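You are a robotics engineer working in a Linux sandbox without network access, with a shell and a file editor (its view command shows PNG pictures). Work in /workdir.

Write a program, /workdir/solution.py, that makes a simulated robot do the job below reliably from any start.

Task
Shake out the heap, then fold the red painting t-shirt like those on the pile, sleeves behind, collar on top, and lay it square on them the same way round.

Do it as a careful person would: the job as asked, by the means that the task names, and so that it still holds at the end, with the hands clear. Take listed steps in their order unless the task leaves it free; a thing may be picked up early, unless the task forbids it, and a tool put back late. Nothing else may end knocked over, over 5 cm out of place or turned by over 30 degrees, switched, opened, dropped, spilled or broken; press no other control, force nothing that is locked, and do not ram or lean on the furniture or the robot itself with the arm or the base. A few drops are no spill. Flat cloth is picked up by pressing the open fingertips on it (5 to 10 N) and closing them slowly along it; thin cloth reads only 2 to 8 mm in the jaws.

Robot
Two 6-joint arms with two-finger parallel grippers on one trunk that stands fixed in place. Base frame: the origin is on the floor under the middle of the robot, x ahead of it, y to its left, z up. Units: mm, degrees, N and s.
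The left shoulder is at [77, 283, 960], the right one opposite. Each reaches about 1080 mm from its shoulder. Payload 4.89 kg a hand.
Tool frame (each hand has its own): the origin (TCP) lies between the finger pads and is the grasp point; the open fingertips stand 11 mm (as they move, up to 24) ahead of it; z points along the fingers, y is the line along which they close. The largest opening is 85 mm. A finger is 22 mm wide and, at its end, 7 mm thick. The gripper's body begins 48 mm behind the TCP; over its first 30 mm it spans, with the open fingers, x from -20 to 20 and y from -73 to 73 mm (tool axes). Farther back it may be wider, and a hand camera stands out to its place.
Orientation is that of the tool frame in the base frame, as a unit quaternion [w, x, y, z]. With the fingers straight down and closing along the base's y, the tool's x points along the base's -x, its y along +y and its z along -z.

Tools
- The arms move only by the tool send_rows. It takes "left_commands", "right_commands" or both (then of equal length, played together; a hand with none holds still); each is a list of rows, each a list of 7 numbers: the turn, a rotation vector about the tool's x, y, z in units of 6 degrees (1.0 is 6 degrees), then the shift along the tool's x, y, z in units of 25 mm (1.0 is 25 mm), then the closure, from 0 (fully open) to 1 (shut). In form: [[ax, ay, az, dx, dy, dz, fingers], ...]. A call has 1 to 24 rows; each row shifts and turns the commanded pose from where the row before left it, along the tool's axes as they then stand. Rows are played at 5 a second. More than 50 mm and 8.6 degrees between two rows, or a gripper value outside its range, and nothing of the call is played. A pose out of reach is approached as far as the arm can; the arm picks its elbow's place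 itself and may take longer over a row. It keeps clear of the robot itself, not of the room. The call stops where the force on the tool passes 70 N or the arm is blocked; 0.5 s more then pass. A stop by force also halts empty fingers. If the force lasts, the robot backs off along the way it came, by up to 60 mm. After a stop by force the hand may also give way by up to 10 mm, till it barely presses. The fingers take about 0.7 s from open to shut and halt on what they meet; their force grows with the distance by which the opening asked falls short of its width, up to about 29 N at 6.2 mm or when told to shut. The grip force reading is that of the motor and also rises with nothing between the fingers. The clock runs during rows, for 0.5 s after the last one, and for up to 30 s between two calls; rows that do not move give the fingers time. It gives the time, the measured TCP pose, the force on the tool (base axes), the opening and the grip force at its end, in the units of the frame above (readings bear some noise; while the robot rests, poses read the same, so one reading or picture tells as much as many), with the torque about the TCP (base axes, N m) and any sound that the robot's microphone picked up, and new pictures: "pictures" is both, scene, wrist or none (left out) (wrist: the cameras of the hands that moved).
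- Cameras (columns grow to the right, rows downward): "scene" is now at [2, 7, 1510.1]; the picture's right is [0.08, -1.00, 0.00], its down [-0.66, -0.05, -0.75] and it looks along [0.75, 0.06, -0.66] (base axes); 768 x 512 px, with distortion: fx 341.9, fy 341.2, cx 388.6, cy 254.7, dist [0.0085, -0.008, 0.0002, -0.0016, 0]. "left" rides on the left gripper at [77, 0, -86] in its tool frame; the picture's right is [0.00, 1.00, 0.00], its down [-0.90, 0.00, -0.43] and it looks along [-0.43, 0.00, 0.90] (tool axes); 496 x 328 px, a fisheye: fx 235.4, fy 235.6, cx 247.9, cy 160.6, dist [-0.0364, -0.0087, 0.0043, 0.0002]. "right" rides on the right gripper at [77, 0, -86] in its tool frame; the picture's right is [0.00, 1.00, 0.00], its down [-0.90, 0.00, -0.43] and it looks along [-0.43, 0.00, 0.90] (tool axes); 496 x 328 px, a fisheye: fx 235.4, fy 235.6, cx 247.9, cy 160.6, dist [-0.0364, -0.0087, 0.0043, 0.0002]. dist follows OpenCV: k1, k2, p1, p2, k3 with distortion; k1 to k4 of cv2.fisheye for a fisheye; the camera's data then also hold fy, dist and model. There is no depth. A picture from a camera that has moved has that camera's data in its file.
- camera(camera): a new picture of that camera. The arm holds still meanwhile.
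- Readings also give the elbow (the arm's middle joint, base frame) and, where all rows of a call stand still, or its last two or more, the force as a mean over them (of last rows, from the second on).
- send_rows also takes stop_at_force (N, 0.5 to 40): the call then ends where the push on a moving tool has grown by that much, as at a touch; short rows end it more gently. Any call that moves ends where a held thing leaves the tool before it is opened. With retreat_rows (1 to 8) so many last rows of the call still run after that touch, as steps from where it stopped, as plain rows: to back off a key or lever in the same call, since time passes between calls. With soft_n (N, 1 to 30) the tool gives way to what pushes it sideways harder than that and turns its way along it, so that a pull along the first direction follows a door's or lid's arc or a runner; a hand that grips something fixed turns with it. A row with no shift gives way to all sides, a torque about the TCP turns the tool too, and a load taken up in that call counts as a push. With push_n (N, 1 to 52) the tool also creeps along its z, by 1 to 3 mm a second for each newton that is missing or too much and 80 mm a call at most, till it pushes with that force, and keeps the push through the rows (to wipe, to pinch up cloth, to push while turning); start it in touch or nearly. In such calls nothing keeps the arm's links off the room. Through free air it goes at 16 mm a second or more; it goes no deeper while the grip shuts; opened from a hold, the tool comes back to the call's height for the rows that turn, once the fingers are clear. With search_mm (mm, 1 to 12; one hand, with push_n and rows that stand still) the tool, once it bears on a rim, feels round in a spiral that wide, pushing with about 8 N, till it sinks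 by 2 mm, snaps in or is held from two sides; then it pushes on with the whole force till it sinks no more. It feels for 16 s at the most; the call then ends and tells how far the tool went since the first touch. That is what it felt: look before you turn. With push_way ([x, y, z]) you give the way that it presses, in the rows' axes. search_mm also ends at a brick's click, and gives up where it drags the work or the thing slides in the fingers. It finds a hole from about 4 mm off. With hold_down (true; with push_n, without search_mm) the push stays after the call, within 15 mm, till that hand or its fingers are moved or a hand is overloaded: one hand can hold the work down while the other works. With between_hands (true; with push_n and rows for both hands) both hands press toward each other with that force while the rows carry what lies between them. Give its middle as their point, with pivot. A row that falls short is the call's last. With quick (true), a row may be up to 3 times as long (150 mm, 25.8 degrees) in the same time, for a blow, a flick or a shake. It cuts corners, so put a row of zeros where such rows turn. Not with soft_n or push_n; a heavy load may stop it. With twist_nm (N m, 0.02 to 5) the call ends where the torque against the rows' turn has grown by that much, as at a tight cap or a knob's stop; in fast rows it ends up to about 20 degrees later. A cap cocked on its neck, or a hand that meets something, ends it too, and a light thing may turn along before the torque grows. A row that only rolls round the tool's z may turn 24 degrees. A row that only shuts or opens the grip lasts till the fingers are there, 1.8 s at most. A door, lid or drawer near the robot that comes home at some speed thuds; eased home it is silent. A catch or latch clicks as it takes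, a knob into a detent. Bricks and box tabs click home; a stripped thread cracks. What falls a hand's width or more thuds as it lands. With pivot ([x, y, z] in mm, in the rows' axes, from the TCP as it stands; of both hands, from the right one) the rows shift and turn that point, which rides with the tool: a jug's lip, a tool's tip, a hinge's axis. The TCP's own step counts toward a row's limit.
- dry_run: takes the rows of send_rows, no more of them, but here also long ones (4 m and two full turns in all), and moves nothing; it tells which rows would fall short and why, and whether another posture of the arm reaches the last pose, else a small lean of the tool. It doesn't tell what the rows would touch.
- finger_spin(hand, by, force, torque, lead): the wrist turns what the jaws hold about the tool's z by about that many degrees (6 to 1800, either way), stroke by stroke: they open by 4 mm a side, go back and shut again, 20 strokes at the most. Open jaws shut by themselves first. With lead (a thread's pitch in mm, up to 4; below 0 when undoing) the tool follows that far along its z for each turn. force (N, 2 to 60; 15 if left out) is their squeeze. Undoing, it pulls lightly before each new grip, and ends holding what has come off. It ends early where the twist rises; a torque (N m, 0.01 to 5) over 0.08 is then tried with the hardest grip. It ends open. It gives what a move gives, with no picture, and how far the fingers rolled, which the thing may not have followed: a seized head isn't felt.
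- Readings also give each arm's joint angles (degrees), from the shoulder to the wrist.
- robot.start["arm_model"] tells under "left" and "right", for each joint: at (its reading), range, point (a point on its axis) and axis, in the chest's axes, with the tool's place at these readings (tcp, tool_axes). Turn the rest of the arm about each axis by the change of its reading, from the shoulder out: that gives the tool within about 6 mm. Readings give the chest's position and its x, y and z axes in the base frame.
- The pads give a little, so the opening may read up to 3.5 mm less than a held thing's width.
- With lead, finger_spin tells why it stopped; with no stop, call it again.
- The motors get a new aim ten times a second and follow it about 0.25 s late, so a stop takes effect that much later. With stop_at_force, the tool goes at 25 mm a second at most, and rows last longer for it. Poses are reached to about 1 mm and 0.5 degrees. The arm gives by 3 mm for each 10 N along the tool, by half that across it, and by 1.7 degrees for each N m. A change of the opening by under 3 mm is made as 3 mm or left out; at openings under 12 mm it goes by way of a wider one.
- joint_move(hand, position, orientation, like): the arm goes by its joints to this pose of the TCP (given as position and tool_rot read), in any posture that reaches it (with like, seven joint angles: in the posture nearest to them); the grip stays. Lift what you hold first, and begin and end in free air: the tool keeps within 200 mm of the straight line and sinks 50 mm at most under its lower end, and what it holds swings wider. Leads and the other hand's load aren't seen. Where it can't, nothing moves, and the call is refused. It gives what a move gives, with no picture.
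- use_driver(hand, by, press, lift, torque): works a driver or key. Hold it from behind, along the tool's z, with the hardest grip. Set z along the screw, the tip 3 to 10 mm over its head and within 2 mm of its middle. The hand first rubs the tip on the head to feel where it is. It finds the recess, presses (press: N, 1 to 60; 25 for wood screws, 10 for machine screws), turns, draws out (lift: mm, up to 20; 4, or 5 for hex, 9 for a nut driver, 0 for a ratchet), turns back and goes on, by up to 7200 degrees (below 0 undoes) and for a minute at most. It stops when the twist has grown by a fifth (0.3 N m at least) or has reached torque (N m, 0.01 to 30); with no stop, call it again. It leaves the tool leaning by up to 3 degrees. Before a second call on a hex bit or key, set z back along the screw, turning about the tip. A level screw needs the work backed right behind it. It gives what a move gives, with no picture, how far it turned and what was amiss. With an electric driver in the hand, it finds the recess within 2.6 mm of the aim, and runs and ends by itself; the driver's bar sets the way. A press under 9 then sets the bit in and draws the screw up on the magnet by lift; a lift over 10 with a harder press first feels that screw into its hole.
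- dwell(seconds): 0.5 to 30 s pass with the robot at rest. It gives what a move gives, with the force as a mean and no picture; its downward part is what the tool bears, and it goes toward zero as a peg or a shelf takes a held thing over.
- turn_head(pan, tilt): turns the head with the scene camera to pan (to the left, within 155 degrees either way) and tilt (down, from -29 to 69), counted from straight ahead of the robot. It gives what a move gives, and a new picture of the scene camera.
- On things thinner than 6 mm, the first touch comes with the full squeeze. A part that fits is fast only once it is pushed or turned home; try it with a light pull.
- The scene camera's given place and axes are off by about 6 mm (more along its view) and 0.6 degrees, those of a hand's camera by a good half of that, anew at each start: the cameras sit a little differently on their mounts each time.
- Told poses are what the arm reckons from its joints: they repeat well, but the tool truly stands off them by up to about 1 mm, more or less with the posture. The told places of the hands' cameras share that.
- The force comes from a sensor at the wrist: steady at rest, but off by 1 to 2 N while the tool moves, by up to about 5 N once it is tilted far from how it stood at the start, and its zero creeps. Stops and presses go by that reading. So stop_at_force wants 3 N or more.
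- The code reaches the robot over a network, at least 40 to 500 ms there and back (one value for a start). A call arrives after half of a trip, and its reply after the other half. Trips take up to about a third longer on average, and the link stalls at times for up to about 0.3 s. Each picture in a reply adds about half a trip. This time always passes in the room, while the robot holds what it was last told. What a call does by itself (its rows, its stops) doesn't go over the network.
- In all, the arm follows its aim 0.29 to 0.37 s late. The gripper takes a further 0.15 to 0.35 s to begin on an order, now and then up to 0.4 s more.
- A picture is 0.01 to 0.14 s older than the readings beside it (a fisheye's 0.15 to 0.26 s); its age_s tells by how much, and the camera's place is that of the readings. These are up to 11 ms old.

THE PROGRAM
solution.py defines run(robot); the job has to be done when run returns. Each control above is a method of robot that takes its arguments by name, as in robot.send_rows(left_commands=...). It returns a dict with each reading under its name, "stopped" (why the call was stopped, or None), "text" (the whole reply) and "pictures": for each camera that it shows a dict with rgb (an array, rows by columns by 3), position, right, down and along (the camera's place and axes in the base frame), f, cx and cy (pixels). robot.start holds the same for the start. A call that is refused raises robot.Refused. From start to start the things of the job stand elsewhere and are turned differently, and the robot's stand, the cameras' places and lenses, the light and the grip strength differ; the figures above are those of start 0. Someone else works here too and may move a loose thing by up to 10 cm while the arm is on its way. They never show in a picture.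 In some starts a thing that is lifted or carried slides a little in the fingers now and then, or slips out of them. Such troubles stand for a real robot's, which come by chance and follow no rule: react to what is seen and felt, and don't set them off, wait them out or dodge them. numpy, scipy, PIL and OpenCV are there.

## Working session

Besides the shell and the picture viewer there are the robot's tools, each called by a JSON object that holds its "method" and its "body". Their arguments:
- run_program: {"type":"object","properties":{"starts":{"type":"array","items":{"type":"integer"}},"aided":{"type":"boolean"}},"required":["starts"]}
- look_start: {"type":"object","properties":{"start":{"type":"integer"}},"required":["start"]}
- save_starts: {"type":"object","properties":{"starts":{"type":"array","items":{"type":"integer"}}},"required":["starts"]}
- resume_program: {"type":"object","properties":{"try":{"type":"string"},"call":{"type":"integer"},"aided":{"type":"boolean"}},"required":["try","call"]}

Start 0 reads:
time_s: 0.0
left_position: [676.1, 360.6, 1065.4]
left_tool_rot: [0.0, 0.0, 1.0, 0.0]
left_force: [0.0, 0.0, 0.0]
left_torque: [0.0, 0.0, 0.0]
left_finger_gap: 85.1
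left_grasp_force: 0.2
left_joint angles: [-7.0, 16.0, 0.0, 83.0, 99.0, 90.0, -7.0]
left_elbow: [177.0, 427.0, 1368.7]
right_position: [634.5, -219.6, 1065.3]
right_tool_rot: [0.0, 0.0, 1.0, 0.0]
right_force: [0.0, 0.0, 0.0]
right_torque: [0.0, 0.0, 0.0]
right_finger_gap: 85.1
right_grasp_force: 0.1
right_joint angles: [6.5, 14.6, 0.0, 84.8, 99.4, 90.0, 6.5]
right_elbow: [165.2, -400.9, 1371.0]
chest position: [0.1, -0.1, 960.0]
chest axes: [[1.0, 0.0, 0.0], [0.0, 1.0, 0.0], [0.0, 0.0, 1.0]]
head pan, tilt: [4.5, 41.5]
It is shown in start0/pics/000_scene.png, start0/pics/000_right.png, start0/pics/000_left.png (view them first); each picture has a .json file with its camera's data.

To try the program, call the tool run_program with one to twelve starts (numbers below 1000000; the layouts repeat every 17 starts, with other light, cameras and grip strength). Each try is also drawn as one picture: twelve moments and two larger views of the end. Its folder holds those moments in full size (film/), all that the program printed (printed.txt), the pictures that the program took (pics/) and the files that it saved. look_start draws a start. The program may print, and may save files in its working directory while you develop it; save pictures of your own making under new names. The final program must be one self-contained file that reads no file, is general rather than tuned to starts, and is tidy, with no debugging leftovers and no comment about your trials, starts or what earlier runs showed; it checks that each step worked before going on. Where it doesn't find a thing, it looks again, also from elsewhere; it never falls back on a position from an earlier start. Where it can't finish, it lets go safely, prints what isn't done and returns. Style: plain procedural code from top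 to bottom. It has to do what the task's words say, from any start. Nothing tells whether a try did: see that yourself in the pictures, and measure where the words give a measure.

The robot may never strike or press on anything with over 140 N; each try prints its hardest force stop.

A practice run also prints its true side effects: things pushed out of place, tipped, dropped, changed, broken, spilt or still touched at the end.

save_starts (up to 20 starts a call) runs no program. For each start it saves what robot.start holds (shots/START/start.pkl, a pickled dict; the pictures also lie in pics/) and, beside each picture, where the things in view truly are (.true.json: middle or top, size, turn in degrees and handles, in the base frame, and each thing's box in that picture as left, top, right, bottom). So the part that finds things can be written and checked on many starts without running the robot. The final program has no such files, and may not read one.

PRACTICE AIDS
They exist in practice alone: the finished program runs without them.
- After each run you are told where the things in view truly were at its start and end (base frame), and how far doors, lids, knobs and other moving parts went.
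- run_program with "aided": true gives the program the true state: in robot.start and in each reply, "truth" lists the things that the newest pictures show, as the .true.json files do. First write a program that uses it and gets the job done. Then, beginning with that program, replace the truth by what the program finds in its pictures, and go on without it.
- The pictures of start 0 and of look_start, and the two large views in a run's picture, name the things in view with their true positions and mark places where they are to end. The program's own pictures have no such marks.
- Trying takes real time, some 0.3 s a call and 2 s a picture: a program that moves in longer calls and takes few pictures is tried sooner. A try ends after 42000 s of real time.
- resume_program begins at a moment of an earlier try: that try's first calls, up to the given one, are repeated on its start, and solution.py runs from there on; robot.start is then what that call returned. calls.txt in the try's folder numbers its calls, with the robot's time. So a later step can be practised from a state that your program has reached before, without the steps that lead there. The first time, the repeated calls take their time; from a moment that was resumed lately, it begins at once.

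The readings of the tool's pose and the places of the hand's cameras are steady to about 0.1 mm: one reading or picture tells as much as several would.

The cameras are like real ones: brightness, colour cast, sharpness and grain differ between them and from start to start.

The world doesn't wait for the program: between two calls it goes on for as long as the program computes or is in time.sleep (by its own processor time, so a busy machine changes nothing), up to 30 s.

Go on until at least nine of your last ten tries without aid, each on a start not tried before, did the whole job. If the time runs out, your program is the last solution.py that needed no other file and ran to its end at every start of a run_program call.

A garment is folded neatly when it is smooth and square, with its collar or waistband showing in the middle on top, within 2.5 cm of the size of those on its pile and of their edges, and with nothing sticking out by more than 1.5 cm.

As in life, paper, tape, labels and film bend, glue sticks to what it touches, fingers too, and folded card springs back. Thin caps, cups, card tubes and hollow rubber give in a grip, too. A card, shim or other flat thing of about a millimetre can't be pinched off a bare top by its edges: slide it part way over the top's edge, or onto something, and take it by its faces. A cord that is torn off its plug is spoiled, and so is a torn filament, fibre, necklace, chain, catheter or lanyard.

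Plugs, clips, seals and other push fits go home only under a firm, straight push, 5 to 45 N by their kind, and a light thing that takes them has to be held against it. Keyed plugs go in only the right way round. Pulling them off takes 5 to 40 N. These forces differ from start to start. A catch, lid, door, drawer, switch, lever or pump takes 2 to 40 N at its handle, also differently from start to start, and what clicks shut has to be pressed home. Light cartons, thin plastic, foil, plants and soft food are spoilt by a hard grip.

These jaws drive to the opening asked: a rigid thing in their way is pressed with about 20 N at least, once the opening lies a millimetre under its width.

```bash
cd /workdir; ls -laR . | head -50; cat start0/pics/*.json; nproc; free -g; python3 -V
```

```text
.:
total 16
drwxr-xr-x  4 agent agent 4096 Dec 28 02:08 .
drwxr-xr-x 22 root  root  4096 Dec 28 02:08 ..
drwxr-xr-x  2 agent agent 4096 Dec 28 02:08 pics
drwxr-xr-x  3 agent agent 4096 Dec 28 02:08 start0

./pics:
total 8
drwxr-xr-x 2 agent agent 4096 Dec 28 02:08 .
drwxr-xr-x 4 agent agent 4096 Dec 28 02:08 ..

./start0:
total 12
drwxr-xr-x 3 agent agent 4096 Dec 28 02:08 .
drwxr-xr-x 4 agent agent 4096 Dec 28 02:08 ..
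drwxr-xr-x 2 agent agent 4096 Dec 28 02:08 pics

./start0/pics:
total 924
drwxr-xr-x 2 agent agent   4096 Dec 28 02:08 .
drwxr-xr-x 3 agent agent   4096 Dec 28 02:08 ..
-rw-r--r-- 1 agent agent    272 Jan  1  1970 000_left.json
-rw-r--r-- 1 agent agent 204390 Jan  1  1970 000_left.png
-rw-r--r-- 1 agent agent    272 Jan  1  1970 000_right.json
-rw-r--r-- 1 agent agent 185762 Jan  1  1970 000_right.png
-rw-r--r-- 1 agent agent    270 Jan  1  1970 000_scene.json
-rw-r--r-- 1 agent agent 531330 Jan  1  1970 000_scene.png
{"position": [599.6, 361.8, 1150.2], "right": [0.0002, 1.0, -0.0002], "down": [0.9023, -0.0001, 0.4311], "along": [0.4311, -0.0004, -0.9023], "f": 235.4, "cx": 247.9, "cy": 160.6, "fy": 235.6, "dist": [-0.0364, -0.0087, 0.0043, 0.0002], "model": "fisheye", "age_s": 0.197}{"position": [558.5, -220.6, 1151.5], "right": [0.0004, 1.0, 0.0001], "down": [0.9024, -0.0004, 0.4308], "along": [0.4308, -0.0001, -0.9024], "f": 235.4, "cx": 247.9, "cy": 160.6, "fy": 235.6, "dist": [-0.0364, -0.0087, 0.0043, 0.0002], "model": "fisheye", "age_s": 0.228}{"position": [2.0, 7.0, 1510.1], "right": [0.0786, -0.9969, 0.0], "down": [-0.6611, -0.0521, -0.7485], "along": [0.7462, 0.0588, -0.6632], "f": 341.9, "cx": 388.6, "cy": 254.7, "fy": 341.2, "dist": [0.0085, -0.008, 0.0002, -0.0016, 0], "model": "radial", "age_s": 0.036}2
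               total        used        free      shared  buff/cache   available
Mem:               3           0           3           0           0           3
Swap:              0           0           0
Python 3.13.15
```

View /workdir/start0/pics/000_scene.png

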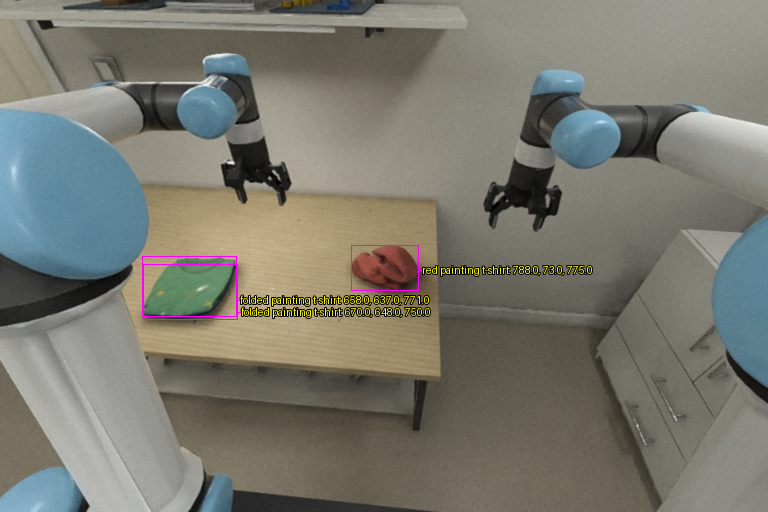

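View /workdir/start0/pics/000_left.png

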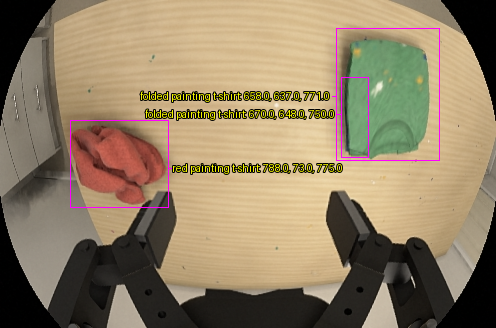

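View /workdir/start0/pics/000_right.png

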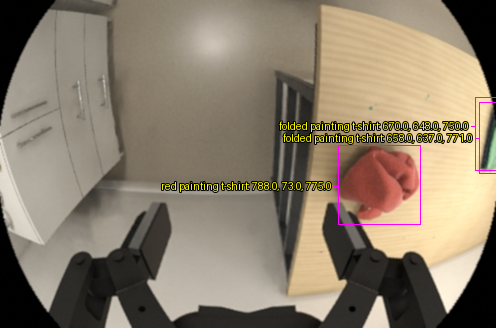

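{"method": "save_starts", "body": {"starts": [0,1,2,3,4,5,6,7,8,9,10,11,12,13,14,15,16]}}

```text
shots/0: start.pkl, pics/000_scene.true.json, pics/000_right.true.json, pics/000_left.true.json
shots/1: start.pkl, pics/000_scene.true.json, pics/000_right.true.json, pics/000_left.true.json
shots/2: start.pkl, pics/000_scene.true.json, pics/000_right.true.json, pics/000_left.true.json
shots/3: start.pkl, pics/000_scene.true.json, pics/000_right.true.json, pics/000_left.true.json
shots/4: start.pkl, pics/000_scene.true.json, pics/000_right.true.json, pics/000_left.true.json
shots/5: start.pkl, pics/000_scene.true.json, pics/000_right.true.json, pics/000_left.true.json
shots/6: start.pkl, pics/000_scene.true.json, pics/000_right.true.json, pics/000_left.true.json
shots/7: start.pkl, pics/000_scene.true.json, pics/000_right.true.json, pics/000_left.true.json
shots/8: start.pkl, pics/000_scene.true.json, pics/000_right.true.json, pics/000_left.true.json
shots/9: start.pkl, pics/000_scene.true.json, pics/000_right.true.json, pics/000_left.true.json
shots/10: start.pkl, pics/000_scene.true.json, pics/000_right.true.json, pics/000_left.true.json
shots/11: start.pkl, pics/000_scene.true.json, pics/000_right.true.json, pics/000_left.true.json
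shots/12: start.pkl, pics/000_scene.true.json, pics/000_right.true.json, pics/000_left.true.json
shots/13: start.pkl, pics/000_scene.true.json, pics/000_right.true.json, pics/000_left.true.json
shots/14: start.pkl, pics/000_scene.true.json, pics/000_right.true.json, pics/000_left.true.json
shots/15: start.pkl, pics/000_scene.true.json, pics/000_right.true.json, pics/000_left.true.json
shots/16: start.pkl, pics/000_scene.true.json, pics/000_right.true.json, pics/000_left.true.json
```

```bash
cd /workdir; ls shots/0 shots/0/pics; cat shots/0/pics/000_scene.true.json; echo; python3 -c "
import pickle
d=pickle.load(open('shots/0/start.pkl','rb'))
for k,v in d.items():
    if k=='pictures':
        for c,p in v.items(): print(c,{a:(b if a!='rgb' else b.shape) for a,b in p.items()})
    else: print(k,':',v)
"; pip list 2>/dev/null
```

```text
shots/0:
pics
start.pkl

shots/0/pics:
000_left.json
000_left.png
000_left.true.json
000_right.json
000_right.png
000_right.true.json
000_scene.json
000_scene.png
000_scene.true.json
{"time_s": 0.0, "things": [{"name": "red painting t-shirt", "centre": [788.0, 73.0, 775.0], "corners": [[705.0, 18.0, 800.0], [791.0, -24.0, 771.0], [910.0, 97.0, 745.0], [812.0, 190.0, 743.0]], "top_z": 843.0, "own_corners": [[729.0, 46.0, 741.0], [778.0, 96.0, 741.0], [894.0, 68.0, 741.0], [814.0, 36.0, 741.0]], "lies_open": 0.17, "neck": [805.0, 52.0, 816.0], "box": [351, 245, 418, 290]}, {"name": "folded painting t-shirt", "centre": [658.0, 637.0, 771.0], "size": [215.0, 244.0, 21.0], "yaw": -82.0, "tilt": 0, "foot_top_z": [761.0, 781.0], "box": [142, 256, 236, 316]}, {"name": "folded painting t-shirt", "centre": [670.0, 648.0, 750.0], "size": [215.0, 244.0, 21.0], "yaw": -84.0, "tilt": 0, "foot_top_z": [738.0, 762.0], "box": [143, 264, 237, 319]}]}
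stopped : None
text : time_s: 0.0
left_position: [676.1, 360.6, 1065.4]
left_tool_rot: [0.0, 0.0, 1.0, 0.0]
left_force: [0.0, 0.0, 0.0]
left_torque: [0.0, 0.0, 0.0]
left_finger_gap: 85.1
left_grasp_force: 0.2
left_joint angles: [-7.0, 16.0, 0.0, 83.0, 99.0, 90.0, -7.0]
left_elbow: [177.0, 427.0, 1368.7]
right_position: [634.5, -219.6, 1065.3]
right_tool_rot: [0.0, 0.0, 1.0, 0.0]
right_force: [0.0, 0.0, 0.0]
right_torque: [0.0, 0.0, 0.0]
right_finger_gap: 85.1
right_grasp_force: 0.1
right_joint angles: [6.5, 14.6, 0.0, 84.8, 99.4, 90.0, 6.5]
right_elbow: [165.2, -400.9, 1371.0]
chest position: [0.1, -0.1, 960.0]
chest axes: [[1.0, 0.0, 0.0], [0.0, 1.0, 0.0], [0.0, 0.0, 1.0]]
head pan, tilt: [4.5, 41.5]
time_s : 0.0
left_position : [676.1, 360.6, 1065.4]
left_tool_rot : [0.0, 0.0, 1.0, 0.0]
left_force : [0.0, 0.0, 0.0]
left_torque : [0.0, 0.0, 0.0]
left_finger_gap : 85.1
left_grasp_force : 0.2
left_joint angles : [-7.0, 16.0, 0.0, 83.0, 99.0, 90.0, -7.0]
left_elbow : [177.0, 427.0, 1368.7]
right_position : [634.5, -219.6, 1065.3]
right_tool_rot : [0.0, 0.0, 1.0, 0.0]
right_force : [0.0, 0.0, 0.0]
right_torque : [0.0, 0.0, 0.0]
right_finger_gap : 85.1
right_grasp_force : 0.1
right_joint angles : [6.5, 14.6, 0.0, 84.8, 99.4, 90.0, 6.5]
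right_elbow : [165.2, -400.9, 1371.0]
chest position : [0.1, -0.1, 960.0]
chest axes : [[1.0, 0.0, 0.0], [0.0, 1.0, 0.0], [0.0, 0.0, 1.0]]
head pan, tilt : [4.5, 41.5]
scene {'position': array([   2. ,    7. , 1510.1]), 'right': array([ 0.0786, -0.9969,  0.    ]), 'down': array([-0.6611, -0.0521, -0.7485]), 'along': array([ 0.7462,  0.0588, -0.6632]), 'f': 341.9, 'cx': 388.6, 'cy': 254.7, 'fy': 341.2, 'dist': array([ 0.0085, -0.008 ,  0.0002, -0.0016,  0.    ]), 'model': 'radial', 'age_s': 0.036, 'rgb': (512, 768, 3)}
right {'position': array([ 558.5, -220.6, 1151.5]), 'right': array([4.e-04, 1.e+00, 1.e-04]), 'down': array([ 9.024e-01, -4.000e-04,  4.308e-01]), 'along': array([ 4.308e-01, -1.000e-04, -9.024e-01]), 'f': 235.4, 'cx': 247.9, 'cy': 160.6, 'fy': 235.6, 'dist': array([-0.0364, -0.0087,  0.0043,  0.0002]), 'model': 'fisheye', 'age_s': 0.228, 'rgb': (328, 496, 3)}
left {'position': array([ 599.6,  361.8, 1150.2]), 'right': array([ 2.e-04,  1.e+00, -2.e-04]), 'down': array([ 9.023e-01, -1.000e-04,  4.311e-01]), 'along': array([ 4.311e-01, -4.000e-04, -9.023e-01]), 'f': 235.4, 'cx': 247.9, 'cy': 160.6, 'fy': 235.6, 'dist': array([-0.0364, -0.0087,  0.0043,  0.0002]), 'model': 'fisheye', 'age_s': 0.197, 'rgb': (328, 496, 3)}
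arm_model : {'left': {'at': [-6.99, 15.99, 0.0, 83.0, 98.99, 89.99, -6.98], 'range': [[-170.0, 170.0], [-95.0, 112.0], [0.0, 0.0], [2.0, 164.0], [-66.0, 273.0], [-170.0, 170.0], [-175.0, 175.0]], 'point': [[60.0, 420.0, 0.0], [76.8, 283.0, 0.0], [76.8, 283.0, 0.0], [177.0, 427.3, 408.6], [561.4, 474.4, 347.4], [576.8, 348.3, 347.4], [676.1, 360.5, 247.4]], 'axis': [[0.0, 0.0, -1.0], [-0.1216, 0.9926, 0.0], [0.0, 0.0, 0.0], [-0.1216, 0.9926, 0.0], [0.1216, -0.9926, 0.0], [0.9926, 0.1216, 0.0001], [-0.0001, 0.0001, 1.0]], 'slides': [False, False, False, False, False, False, False], 'tcp': [676.1, 360.5, 105.3], 'tool_axes': [[-1.0, -0.0001, -0.0001], [-0.0001, 1.0, -0.0001], [0.0001, -0.0001, -1.0]]}, 'right': {'at': [6.49, 14.56, 0.0, 84.84, 99.41, 89.99, 6.47], 'range': [[-170.0, 170.0], [-95.0, 112.0], [0.0, 0.0], [2.0, 164.0], [-66.0, 273.0], [-170.0, 170.0], [-175.0, 175.0]], 'point': [[60.0, -420.0, 0.0], [44.4, -282.9, 0.0], [44.4, -282.9, 0.0], [165.4, -401.0, 411.3], [549.6, -357.3, 347.3], [535.3, -231.1, 347.3], [634.6, -219.8, 247.3]], 'axis': [[0.0, 0.0, 1.0], [-0.113, 0.9936, 0.0], [0.0, 0.0, 0.0], [-0.113, 0.9936, 0.0], [0.113, -0.9936, 0.0], [-0.9936, -0.113, 0.0], [0.0, 0.0002, -1.0]], 'slides': [False, False, False, False, False, False, False], 'tcp': [634.6, -219.7, 105.3], 'tool_axes': [[-1.0, -0.0003, 0.0], [-0.0003, 1.0, 0.0002], [0.0, 0.0002, -1.0]]}}
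```

```bash
cd /workdir; python3 -c "
import pickle,json,cv2,numpy as np
ims=[]
for s in range(17):
    d=pickle.load(open(f'shots/{s}/start.pkl','rb'))
    im=d['pictures']['scene']['rgb'].copy()
    cv2.putText(im,str(s),(10,40),0,1.2,(255,0,0),3)
    ims.append(im)
    print(s,d['left_position'],d['right_position'],d.get('head pan, tilt'),d['pictures']['scene']['position'],d.get('chest position'))
    seen={}
    for c in ['scene','left','right']:
        t=json.load(open(f'shots/{s}/pics/000_{c}.true.json'))
        for o in (t if isinstance(t,list) else t.get('things',t)):
            o=dict(o); o.pop('box',None)
            seen[json.dumps(o)]=1
    for k in seen: print('    ',k)
ims.append(np.zeros_like(ims[0]))
for j in range(3):
    g=np.vstack([np.hstack(ims[j*6+i*2:j*6+i*2+2]) for i in range(3)])
    cv2.imwrite(f'/tmp/m{j}.png',g[:,:,::-1])
"
```

```text
0 [676.1, 360.6, 1065.4] [634.5, -219.6, 1065.3] [4.5, 41.5] [   2.     7.  1510.1] [0.1, -0.1, 960.0]
     {"name": "red painting t-shirt", "centre": [788.0, 73.0, 775.0], "corners": [[705.0, 18.0, 800.0], [791.0, -24.0, 771.0], [910.0, 97.0, 745.0], [812.0, 190.0, 743.0]], "top_z": 843.0, "own_corners": [[729.0, 46.0, 741.0], [778.0, 96.0, 741.0], [894.0, 68.0, 741.0], [814.0, 36.0, 741.0]], "lies_open": 0.17, "neck": [805.0, 52.0, 816.0]}
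     {"name": "folded painting t-shirt", "centre": [658.0, 637.0, 771.0], "size": [215.0, 244.0, 21.0], "yaw": -82.0, "tilt": 0, "foot_top_z": [761.0, 781.0]}
     {"name": "folded painting t-shirt", "centre": [670.0, 648.0, 750.0], "size": [215.0, 244.0, 21.0], "yaw": -84.0, "tilt": 0, "foot_top_z": [738.0, 762.0]}
1 [643.0, 316.3, 1031.1] [544.8, -131.5, 1032.6] [7.8, 48.8] [  -4.8   11.1 1499.3] [0.1, -0.0, 959.9]
     {"name": "red painting t-shirt", "centre": [604.0, 101.0, 775.0], "corners": [[513.0, 74.0, 799.0], [586.0, 5.0, 771.0], [727.0, 90.0, 743.0], [653.0, 209.0, 743.0]], "top_z": 843.0, "own_corners": [[541.0, 87.0, 741.0], [599.0, 124.0, 741.0], [707.0, 72.0, 741.0], [622.0, 58.0, 741.0]], "lies_open": 0.17, "neck": [616.0, 76.0, 816.0]}
2 [586.6, 113.1, 1074.6] [621.5, -428.0, 1110.3] [-3.1, 48.3] [  -3.7   -4.4 1500. ] [-0.1, -0.1, 959.7]
     {"name": "red painting t-shirt", "centre": [631.0, -91.0, 775.0], "corners": [[537.0, -73.0, 799.0], [571.0, -168.0, 771.0], [735.0, -156.0, 743.0], [724.0, -16.0, 743.0]], "top_z": 843.0, "own_corners": [[568.0, -75.0, 741.0], [637.0, -67.0, 741.0], [709.0, -163.0, 741.0], [627.0, -137.0, 741.0]], "lies_open": 0.17, "neck": [630.0, -118.0, 816.0]}
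3 [555.2, 74.4, 1035.6] [621.2, -513.5, 1070.0] [-9.8, 48.5] [  -5.   -14.  1499.9] [0.1, 0.1, 960.0]
     {"name": "red painting t-shirt", "centre": [616.0, -137.0, 775.0], "corners": [[524.0, -98.0, 799.0], [537.0, -192.0, 771.0], [703.0, -225.0, 745.0], [727.0, -93.0, 743.0]], "top_z": 843.0, "own_corners": [[561.0, -102.0, 741.0], [629.0, -116.0, 741.0], [670.0, -229.0, 741.0], [599.0, -179.0, 741.0]], "lies_open": 0.17, "neck": [608.0, -162.0, 816.0]}
4 [699.4, 395.9, 1024.1] [538.0, -157.3, 1079.5] [3.0, 50.9] [  -6.3    4.1 1496.3] [0.1, -0.2, 959.8]
     {"name": "red painting t-shirt", "centre": [557.0, 77.0, 775.0], "corners": [[460.0, 53.0, 799.0], [526.0, -15.0, 771.0], [679.0, 56.0, 745.0], [620.0, 177.0, 743.0]], "top_z": 843.0, "own_corners": [[492.0, 71.0, 741.0], [555.0, 101.0, 741.0], [655.0, 34.0, 741.0], [568.0, 32.0, 741.0]], "lies_open": 0.17, "neck": [566.0, 51.0, 816.0]}
     {"name": "folded painting t-shirt", "centre": [414.0, 597.0, 771.0], "size": [215.0, 244.0, 21.0], "yaw": -88.0, "tilt": 0, "foot_top_z": [761.0, 781.0]}
     {"name": "folded painting t-shirt", "centre": [423.0, 603.0, 750.0], "size": [215.0, 244.0, 21.0], "yaw": -90.0, "tilt": 0, "foot_top_z": [738.0, 762.0]}
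5 [615.2, 186.1, 1024.1] [627.3, -286.4, 1056.6] [4.1, 48.8] [  -4.2    5.9 1499.3] [0.1, -0.1, 960.1]
     {"name": "red painting t-shirt", "centre": [626.0, -24.0, 775.0], "corners": [[557.0, -96.0, 800.0], [649.0, -118.0, 771.0], [740.0, 24.0, 745.0], [626.0, 95.0, 743.0]], "top_z": 843.0, "own_corners": [[574.0, -63.0, 741.0], [612.0, -4.0, 741.0], [731.0, -8.0, 741.0], [660.0, -55.0, 741.0]], "lies_open": 0.17, "neck": [647.0, -41.0, 816.0]}
6 [473.0, -40.5, 1115.7] [469.1, -597.6, 1023.8] [-20.4, 49.2] [  -9.5  -28.4 1498.8] [0.0, -0.0, 960.1]
     {"name": "red painting t-shirt", "centre": [572.0, -311.0, 775.0], "corners": [[486.0, -258.0, 799.0], [485.0, -353.0, 771.0], [644.0, -412.0, 745.0], [688.0, -284.0, 743.0]], "top_z": 843.0, "own_corners": [[523.0, -268.0, 741.0], [588.0, -292.0, 741.0], [611.0, -410.0, 741.0], [548.0, -350.0, 741.0]], "lies_open": 0.17, "neck": [560.0, -335.0, 816.0]}
7 [537.3, 292.6, 1013.6] [683.3, -271.3, 1008.7] [7.8, 44.0] [-5.0000e-01  1.1700e+01  1.5064e+03] [0.0, -0.1, 960.0]
     {"name": "red painting t-shirt", "centre": [781.0, 39.0, 775.0], "corners": [[716.0, -37.0, 799.0], [809.0, -54.0, 771.0], [893.0, 94.0, 745.0], [774.0, 158.0, 743.0]], "top_z": 843.0, "own_corners": [[732.0, -2.0, 741.0], [766.0, 58.0, 741.0], [885.0, 61.0, 741.0], [816.0, 10.0, 741.0]], "lies_open": 0.17, "neck": [803.0, 23.0, 816.0]}
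     {"name": "folded painting t-shirt", "centre": [559.0, 624.0, 771.0], "size": [215.0, 244.0, 21.0], "yaw": -91.0, "tilt": 0, "foot_top_z": [761.0, 781.0]}
     {"name": "folded painting t-shirt", "centre": [568.0, 626.0, 750.0], "size": [215.0, 244.0, 21.0], "yaw": -94.0, "tilt": 0, "foot_top_z": [738.0, 762.0]}
8 [639.6, 445.0, 1066.6] [611.0, -207.3, 1061.8] [19.8, 45.8] [  -6.3   28.7 1503.7] [-0.1, 0.0, 960.2]
     {"name": "red painting t-shirt", "centre": [625.0, 115.0, 775.0], "corners": [[563.0, 43.0, 799.0], [662.0, 25.0, 771.0], [733.0, 173.0, 743.0], [607.0, 232.0, 743.0]], "top_z": 843.0, "own_corners": [[580.0, 69.0, 741.0], [608.0, 132.0, 741.0], [727.0, 147.0, 741.0], [663.0, 89.0, 741.0]], "lies_open": 0.17, "neck": [649.0, 101.0, 816.0]}
9 [470.6, -56.7, 1114.6] [456.8, -581.7, 1083.7] [-16.0, 46.8] [  -5.4  -23.  1502.2] [-0.1, -0.0, 960.0]
     {"name": "red painting t-shirt", "centre": [638.0, -222.0, 775.0], "corners": [[547.0, -247.0, 799.0], [619.0, -317.0, 771.0], [762.0, -227.0, 745.0], [688.0, -114.0, 743.0]], "top_z": 843.0, "own_corners": [[575.0, -235.0, 741.0], [633.0, -198.0, 741.0], [740.0, -252.0, 741.0], [655.0, -264.0, 741.0]], "lies_open": 0.17, "neck": [650.0, -246.0, 816.0]}
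10 [582.4, 268.3, 1012.7] [527.7, -190.2, 1027.2] [12.0, 45.3] [  -2.7   17.7 1504.5] [0.0, 0.1, 959.8]
     {"name": "red painting t-shirt", "centre": [777.0, 92.0, 775.0], "corners": [[684.0, 55.0, 800.0], [760.0, -3.0, 771.0], [901.0, 90.0, 745.0], [825.0, 201.0, 743.0]], "top_z": 843.0, "own_corners": [[714.0, 78.0, 741.0], [772.0, 116.0, 741.0], [880.0, 65.0, 741.0], [795.0, 50.0, 741.0]], "lies_open": 0.17, "neck": [790.0, 68.0, 816.0]}
     {"name": "folded painting t-shirt", "centre": [642.0, 563.0, 771.0], "size": [215.0, 244.0, 21.0], "yaw": -108.0, "tilt": 0, "foot_top_z": [761.0, 781.0]}
     {"name": "folded painting t-shirt", "centre": [652.0, 564.0, 750.0], "size": [215.0, 244.0, 21.0], "yaw": -111.0, "tilt": 0, "foot_top_z": [738.0, 762.0]}
11 [533.3, 479.0, 1082.7] [556.2, -62.9, 1049.7] [16.4, 43.4] [  -2.6   24.5 1507.4] [-0.0, -0.1, 960.1]
     {"name": "red painting t-shirt", "centre": [704.0, 278.0, 775.0], "corners": [[636.0, 204.0, 799.0], [728.0, 184.0, 771.0], [817.0, 328.0, 745.0], [701.0, 397.0, 743.0]], "top_z": 843.0, "own_corners": [[653.0, 238.0, 741.0], [689.0, 297.0, 741.0], [808.0, 296.0, 741.0], [738.0, 247.0, 741.0]], "lies_open": 0.17, "neck": [725.0, 261.0, 816.0]}
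     {"name": "folded painting t-shirt", "centre": [556.0, 776.0, 771.0], "size": [215.0, 244.0, 21.0], "yaw": -115.0, "tilt": 0, "foot_top_z": [761.0, 781.0]}
     {"name": "folded painting t-shirt", "centre": [566.0, 781.0, 750.0], "size": [215.0, 244.0, 21.0], "yaw": -118.0, "tilt": 0, "foot_top_z": [738.0, 762.0]}
12 [527.7, 188.5, 1054.6] [618.1, -225.8, 1007.6] [5.7, 50.9] [  -6.5    7.9 1496.4] [0.1, -0.1, 959.8]
     {"name": "red painting t-shirt", "centre": [551.0, 63.0, 775.0], "corners": [[452.0, 51.0, 799.0], [510.0, -25.0, 771.0], [670.0, 29.0, 745.0], [625.0, 156.0, 743.0]], "top_z": 842.0, "own_corners": [[486.0, 65.0, 741.0], [552.0, 88.0, 741.0], [644.0, 10.0, 741.0], [558.0, 18.0, 741.0]], "lies_open": 0.17, "neck": [557.0, 37.0, 816.0]}
13 [642.9, 485.8, 1058.5] [473.3, -31.2, 1103.2] [21.0, 41.0] [  -3.1   31.8 1511. ] [0.0, -0.1, 960.0]
     {"name": "red painting t-shirt", "centre": [818.0, 285.0, 775.0], "corners": [[739.0, 224.0, 799.0], [827.0, 189.0, 771.0], [938.0, 317.0, 745.0], [834.0, 403.0, 743.0]], "top_z": 843.0, "own_corners": [[761.0, 254.0, 741.0], [806.0, 307.0, 741.0], [924.0, 287.0, 741.0], [846.0, 249.0, 741.0]], "lies_open": 0.17, "neck": [836.0, 265.0, 816.0]}
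14 [509.2, 235.0, 1041.6] [516.3, -217.0, 1069.5] [-8.8, 53.5] [  -9.8  -11.7 1492.8] [-0.2, -0.2, 959.9]
     {"name": "red painting t-shirt", "centre": [534.0, -17.0, 775.0], "corners": [[455.0, -71.0, 799.0], [546.0, -114.0, 771.0], [653.0, 11.0, 743.0], [546.0, 101.0, 743.0]], "top_z": 843.0, "own_corners": [[478.0, -50.0, 741.0], [521.0, 4.0, 741.0], [640.0, -12.0, 741.0], [563.0, -52.0, 741.0]], "lies_open": 0.17, "neck": [552.0, -37.0, 816.0]}
     {"name": "folded painting t-shirt", "centre": [421.0, 513.0, 771.0], "size": [215.0, 244.0, 21.0], "yaw": -85.0, "tilt": 0, "foot_top_z": [761.0, 781.0]}
     {"name": "folded painting t-shirt", "centre": [433.0, 521.0, 750.0], "size": [215.0, 244.0, 21.0], "yaw": -87.0, "tilt": 0, "foot_top_z": [738.0, 762.0]}
15 [521.5, 205.9, 1092.8] [523.8, -199.1, 1099.3] [1.7, 30.8] [   9.1    2.8 1527.4] [-0.1, 0.0, 960.1]
     {"name": "red painting t-shirt", "centre": [772.0, 51.0, 775.0], "corners": [[705.0, -17.0, 799.0], [803.0, -41.0, 771.0], [881.0, 109.0, 745.0], [761.0, 169.0, 743.0]], "top_z": 843.0, "own_corners": [[723.0, 8.0, 741.0], [756.0, 69.0, 741.0], [875.0, 76.0, 741.0], [808.0, 22.0, 741.0]], "lies_open": 0.17, "neck": [794.0, 36.0, 816.0]}
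16 [649.8, 312.2, 1050.9] [622.7, -143.6, 1014.0] [7.6, 52.0] [  -8.    10.3 1495. ] [-0.1, -0.1, 960.1]
     {"name": "red painting t-shirt", "centre": [534.0, 96.0, 775.0], "corners": [[441.0, 76.0, 799.0], [509.0, 2.0, 771.0], [657.0, 84.0, 745.0], [590.0, 201.0, 743.0]], "top_z": 843.0, "own_corners": [[469.0, 87.0, 741.0], [530.0, 120.0, 741.0], [634.0, 61.0, 741.0], [548.0, 53.0, 741.0]], "lies_open": 0.17, "neck": [544.0, 71.0, 816.0]}
```

View /tmp/m0.png

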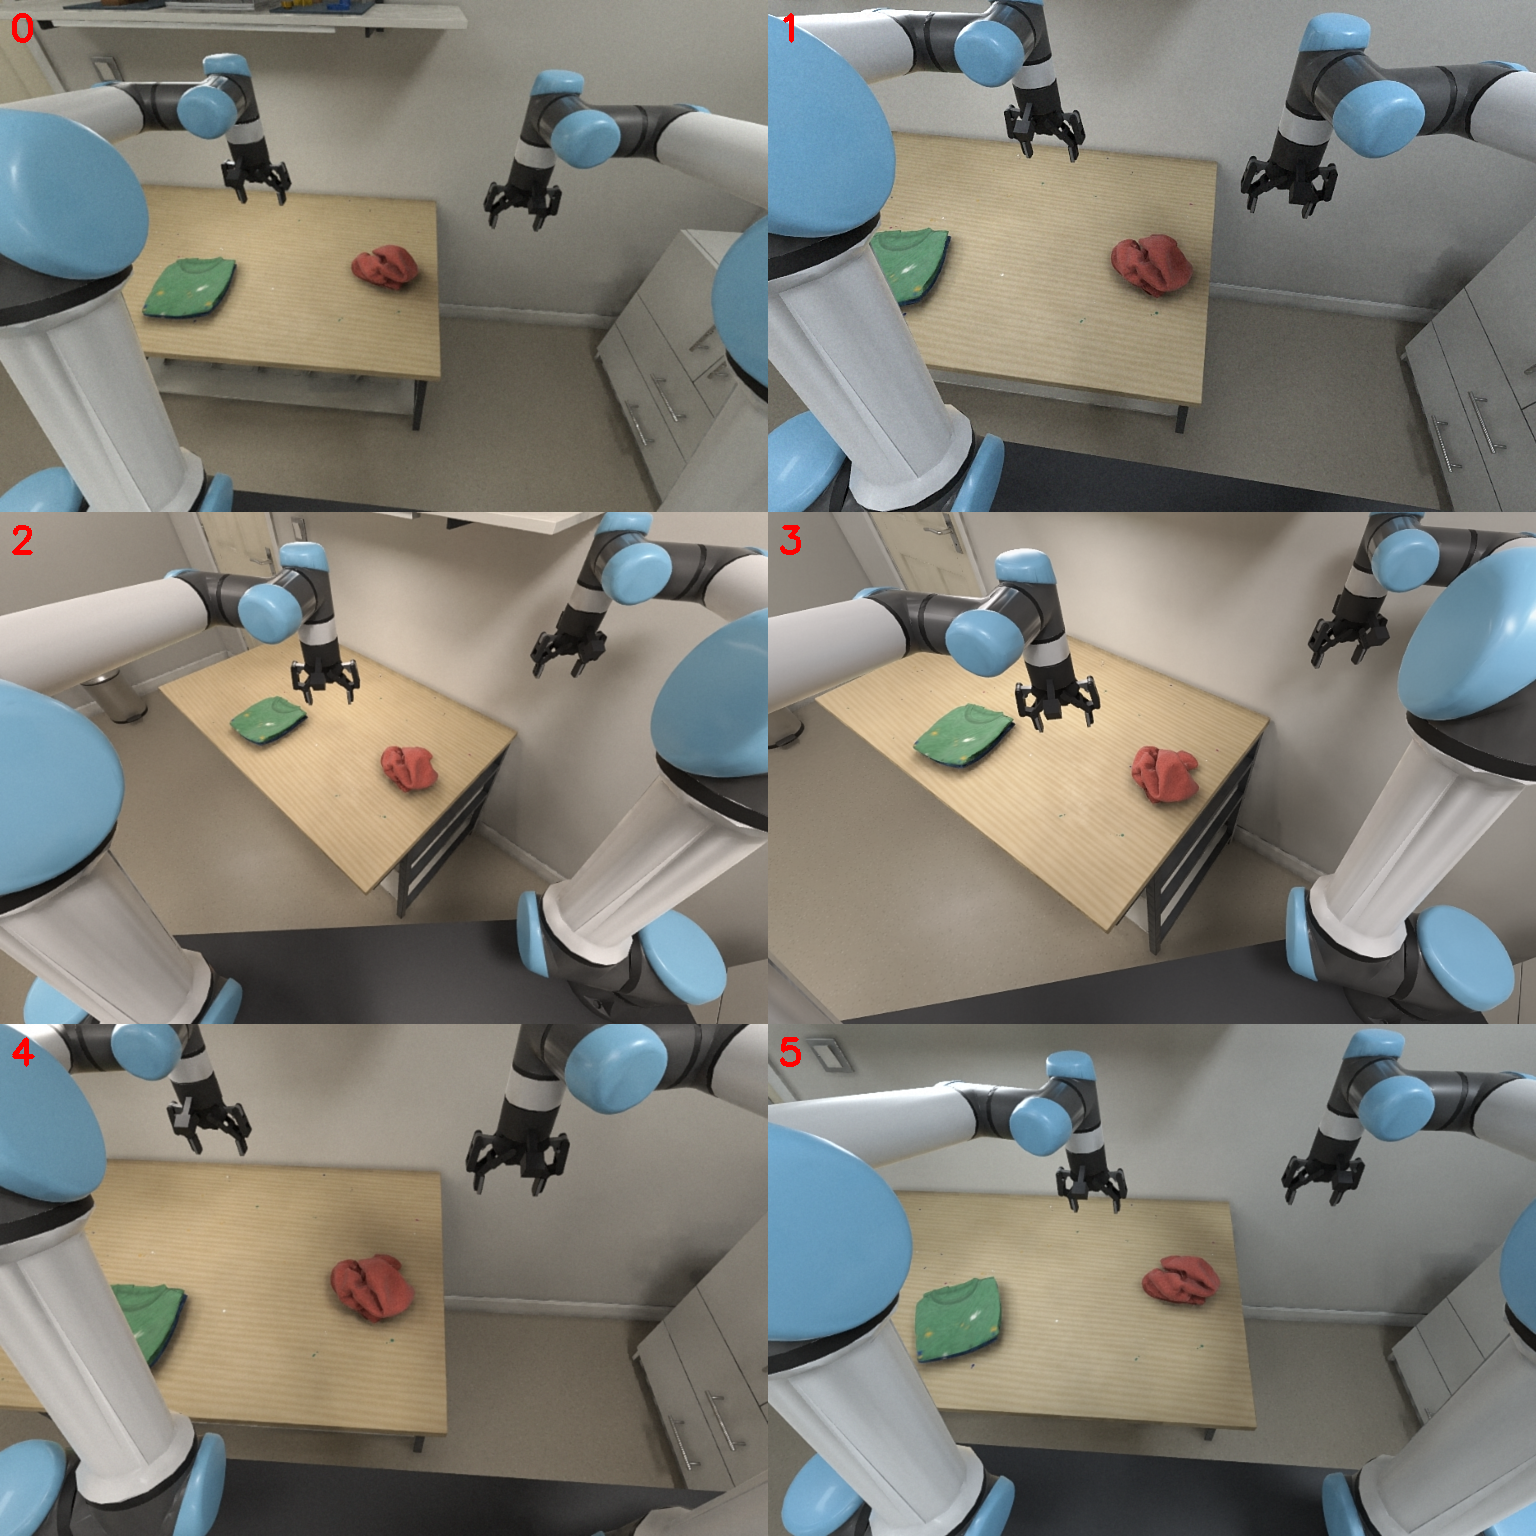

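View /tmp/m1.png

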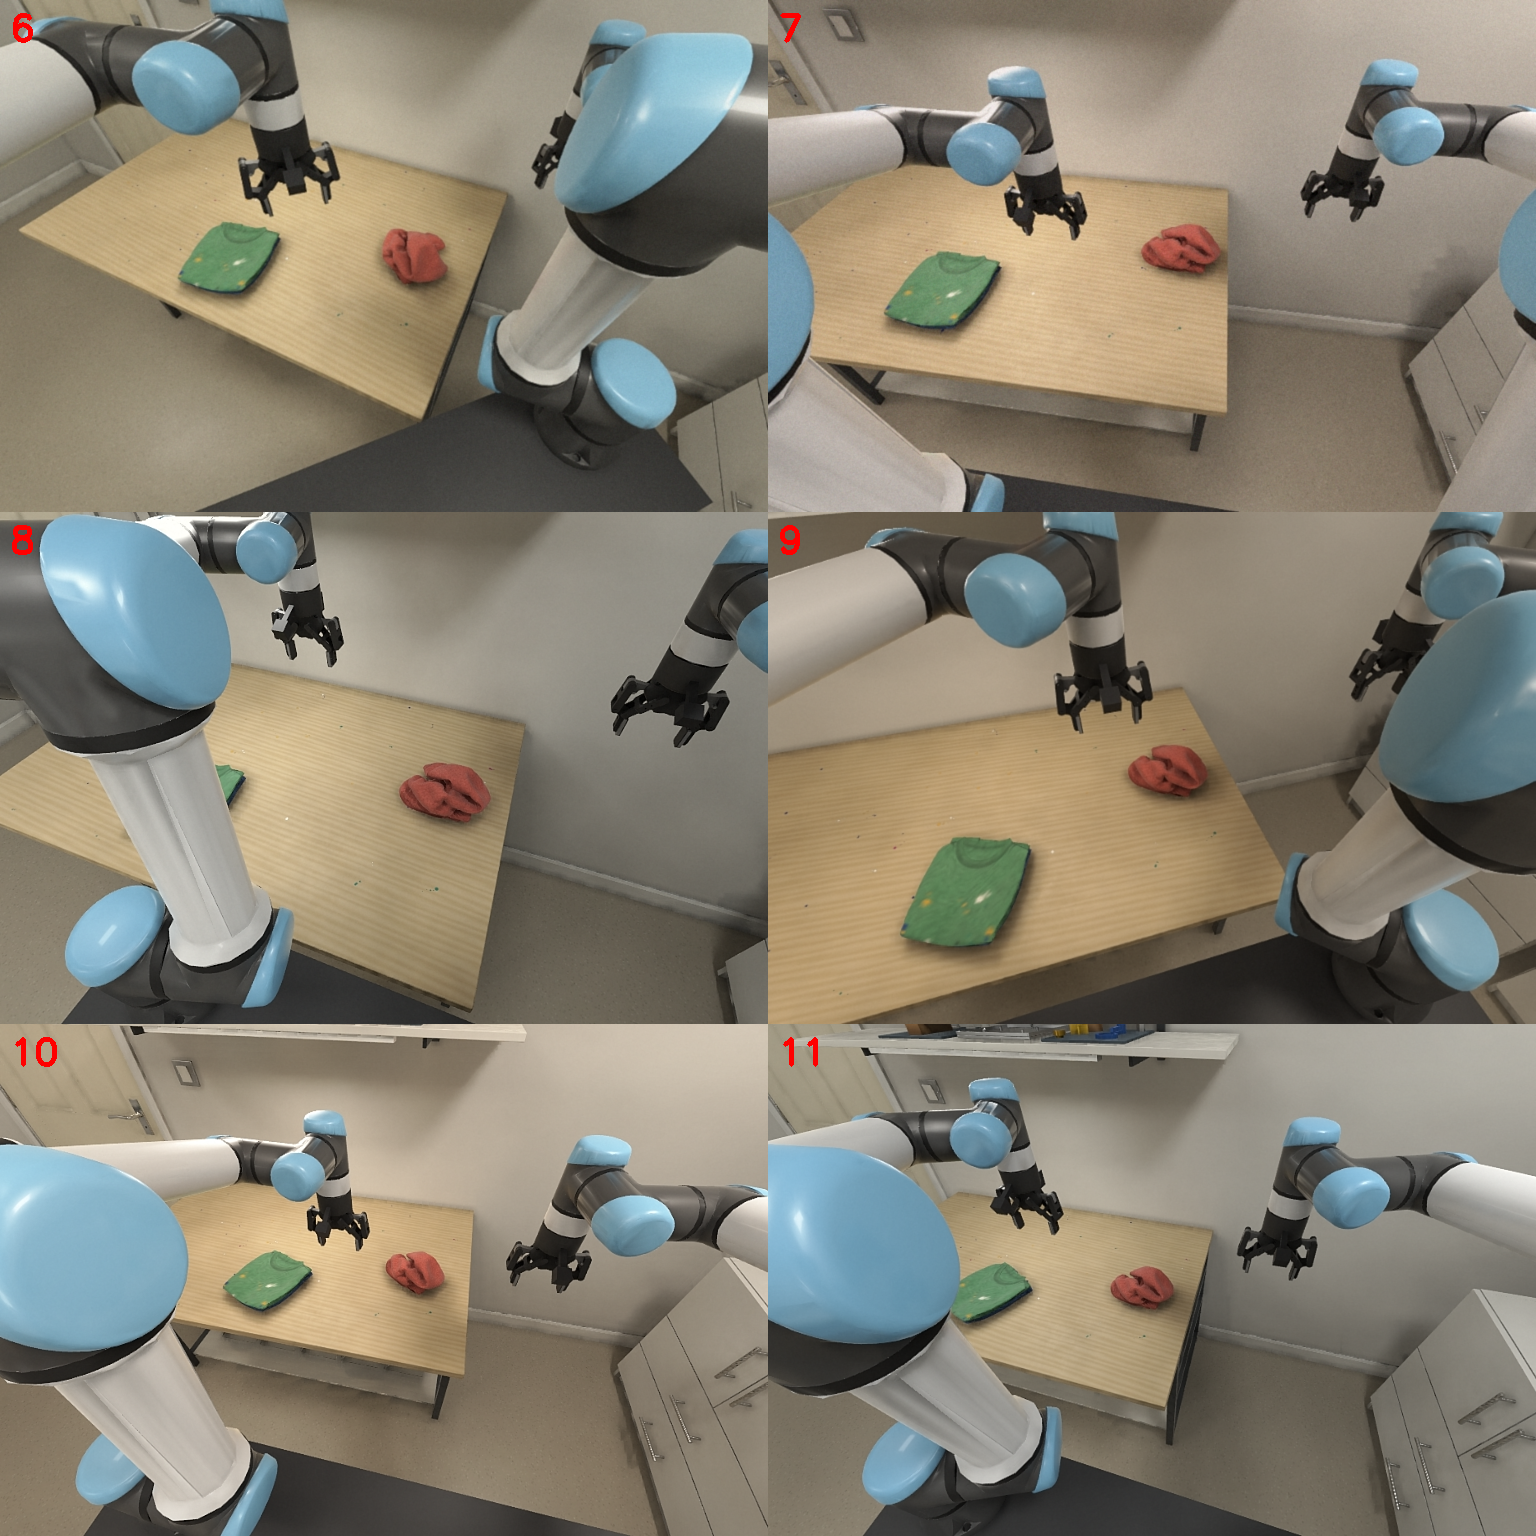

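View /tmp/m2.png

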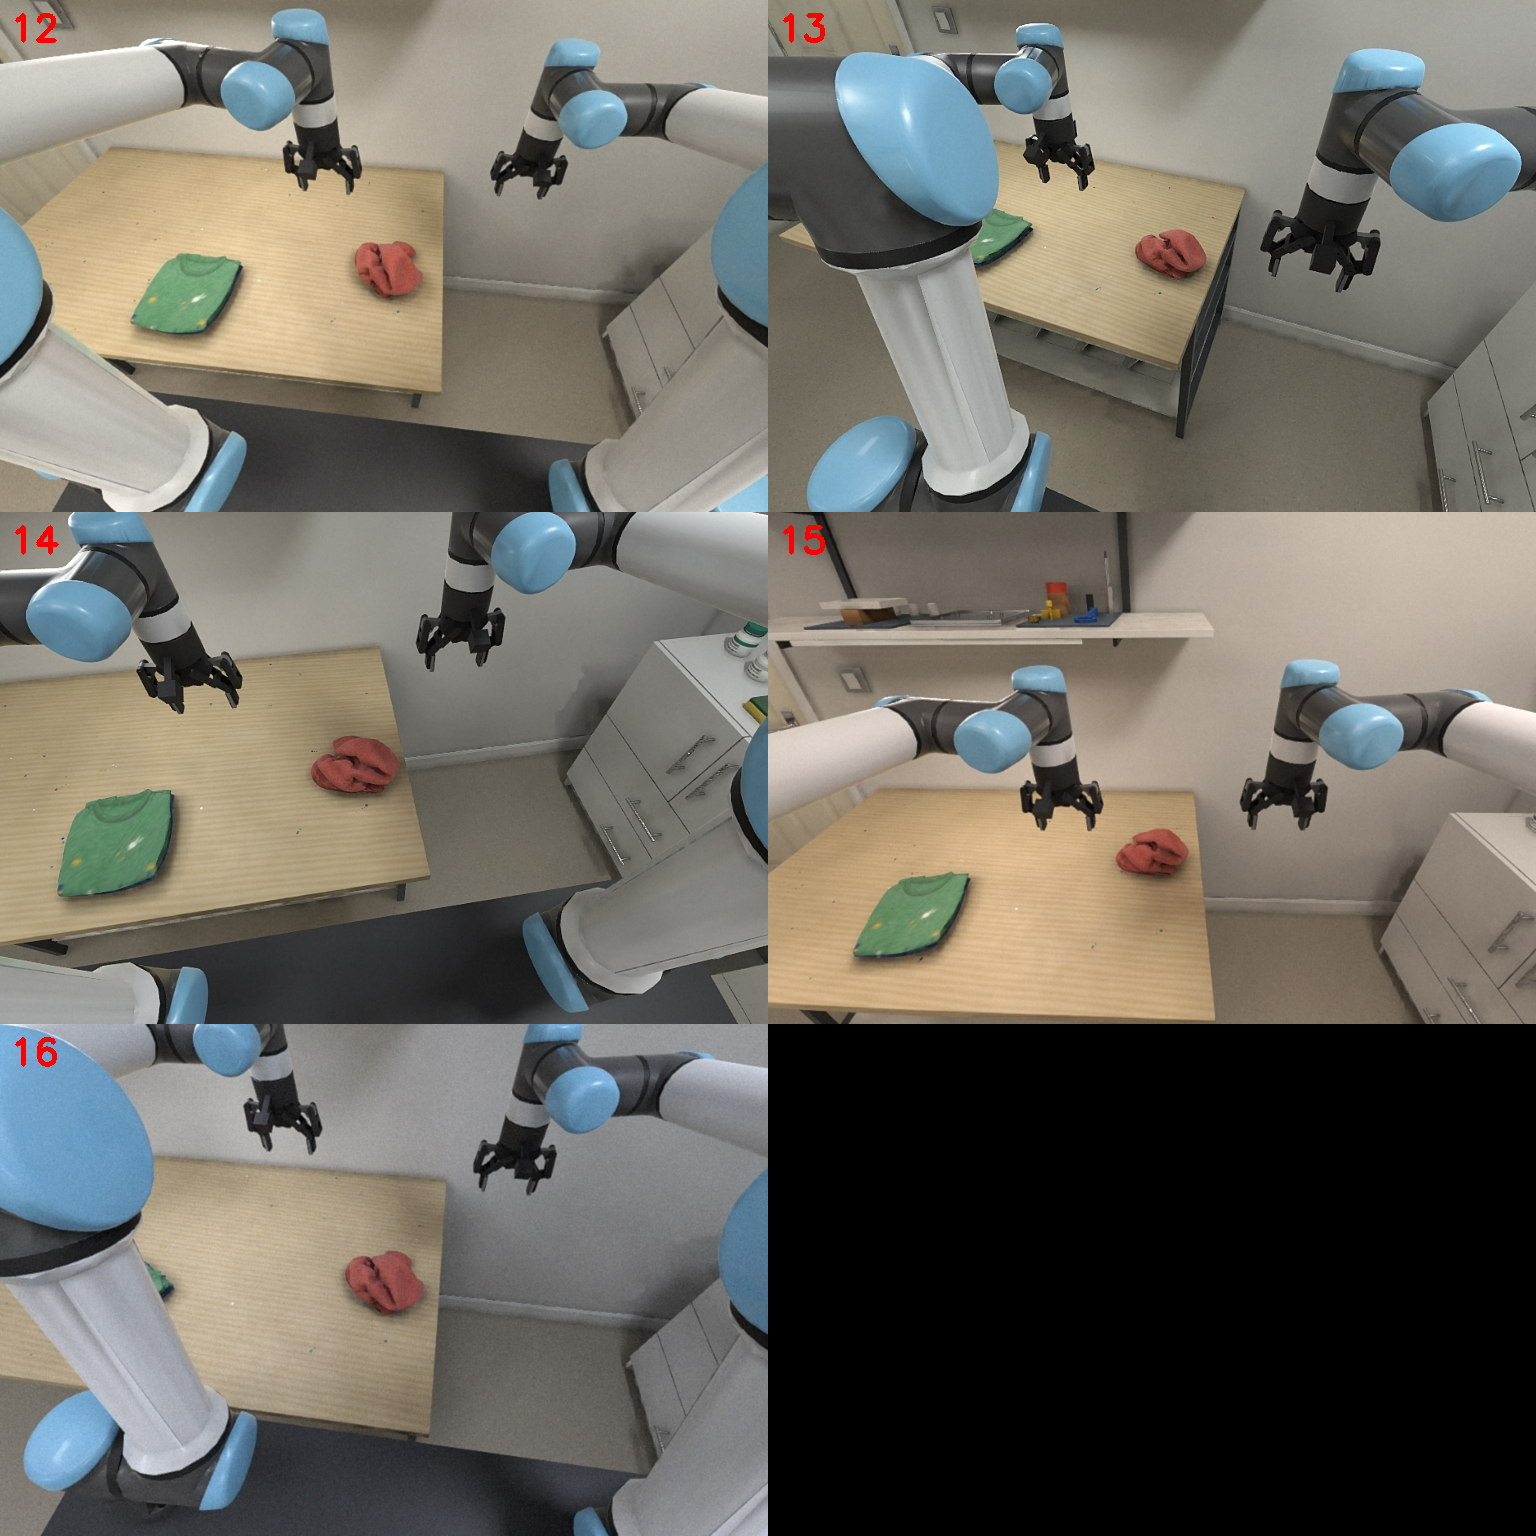

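```bash
cd /workdir; python3 -c "
import pickle,json,cv2,numpy as np
ims=[]
for s in range(17):
    d=pickle.load(open(f'shots/{s}/start.pkl','rb'))
    for c in ['left','right']:
        im=d['pictures'][c]['rgb'].copy()
        cv2.putText(im,str(s)+c,(10,30),0,0.8,(255,0,0),2)
        ims.append(im)
g=np.vstack([np.hstack(ims[i*4:i*4+4]) for i in range(4)])
cv2.imwrite('/tmp/m0.png',g[:,:,::-1])
"
```

```text
(no output)
```

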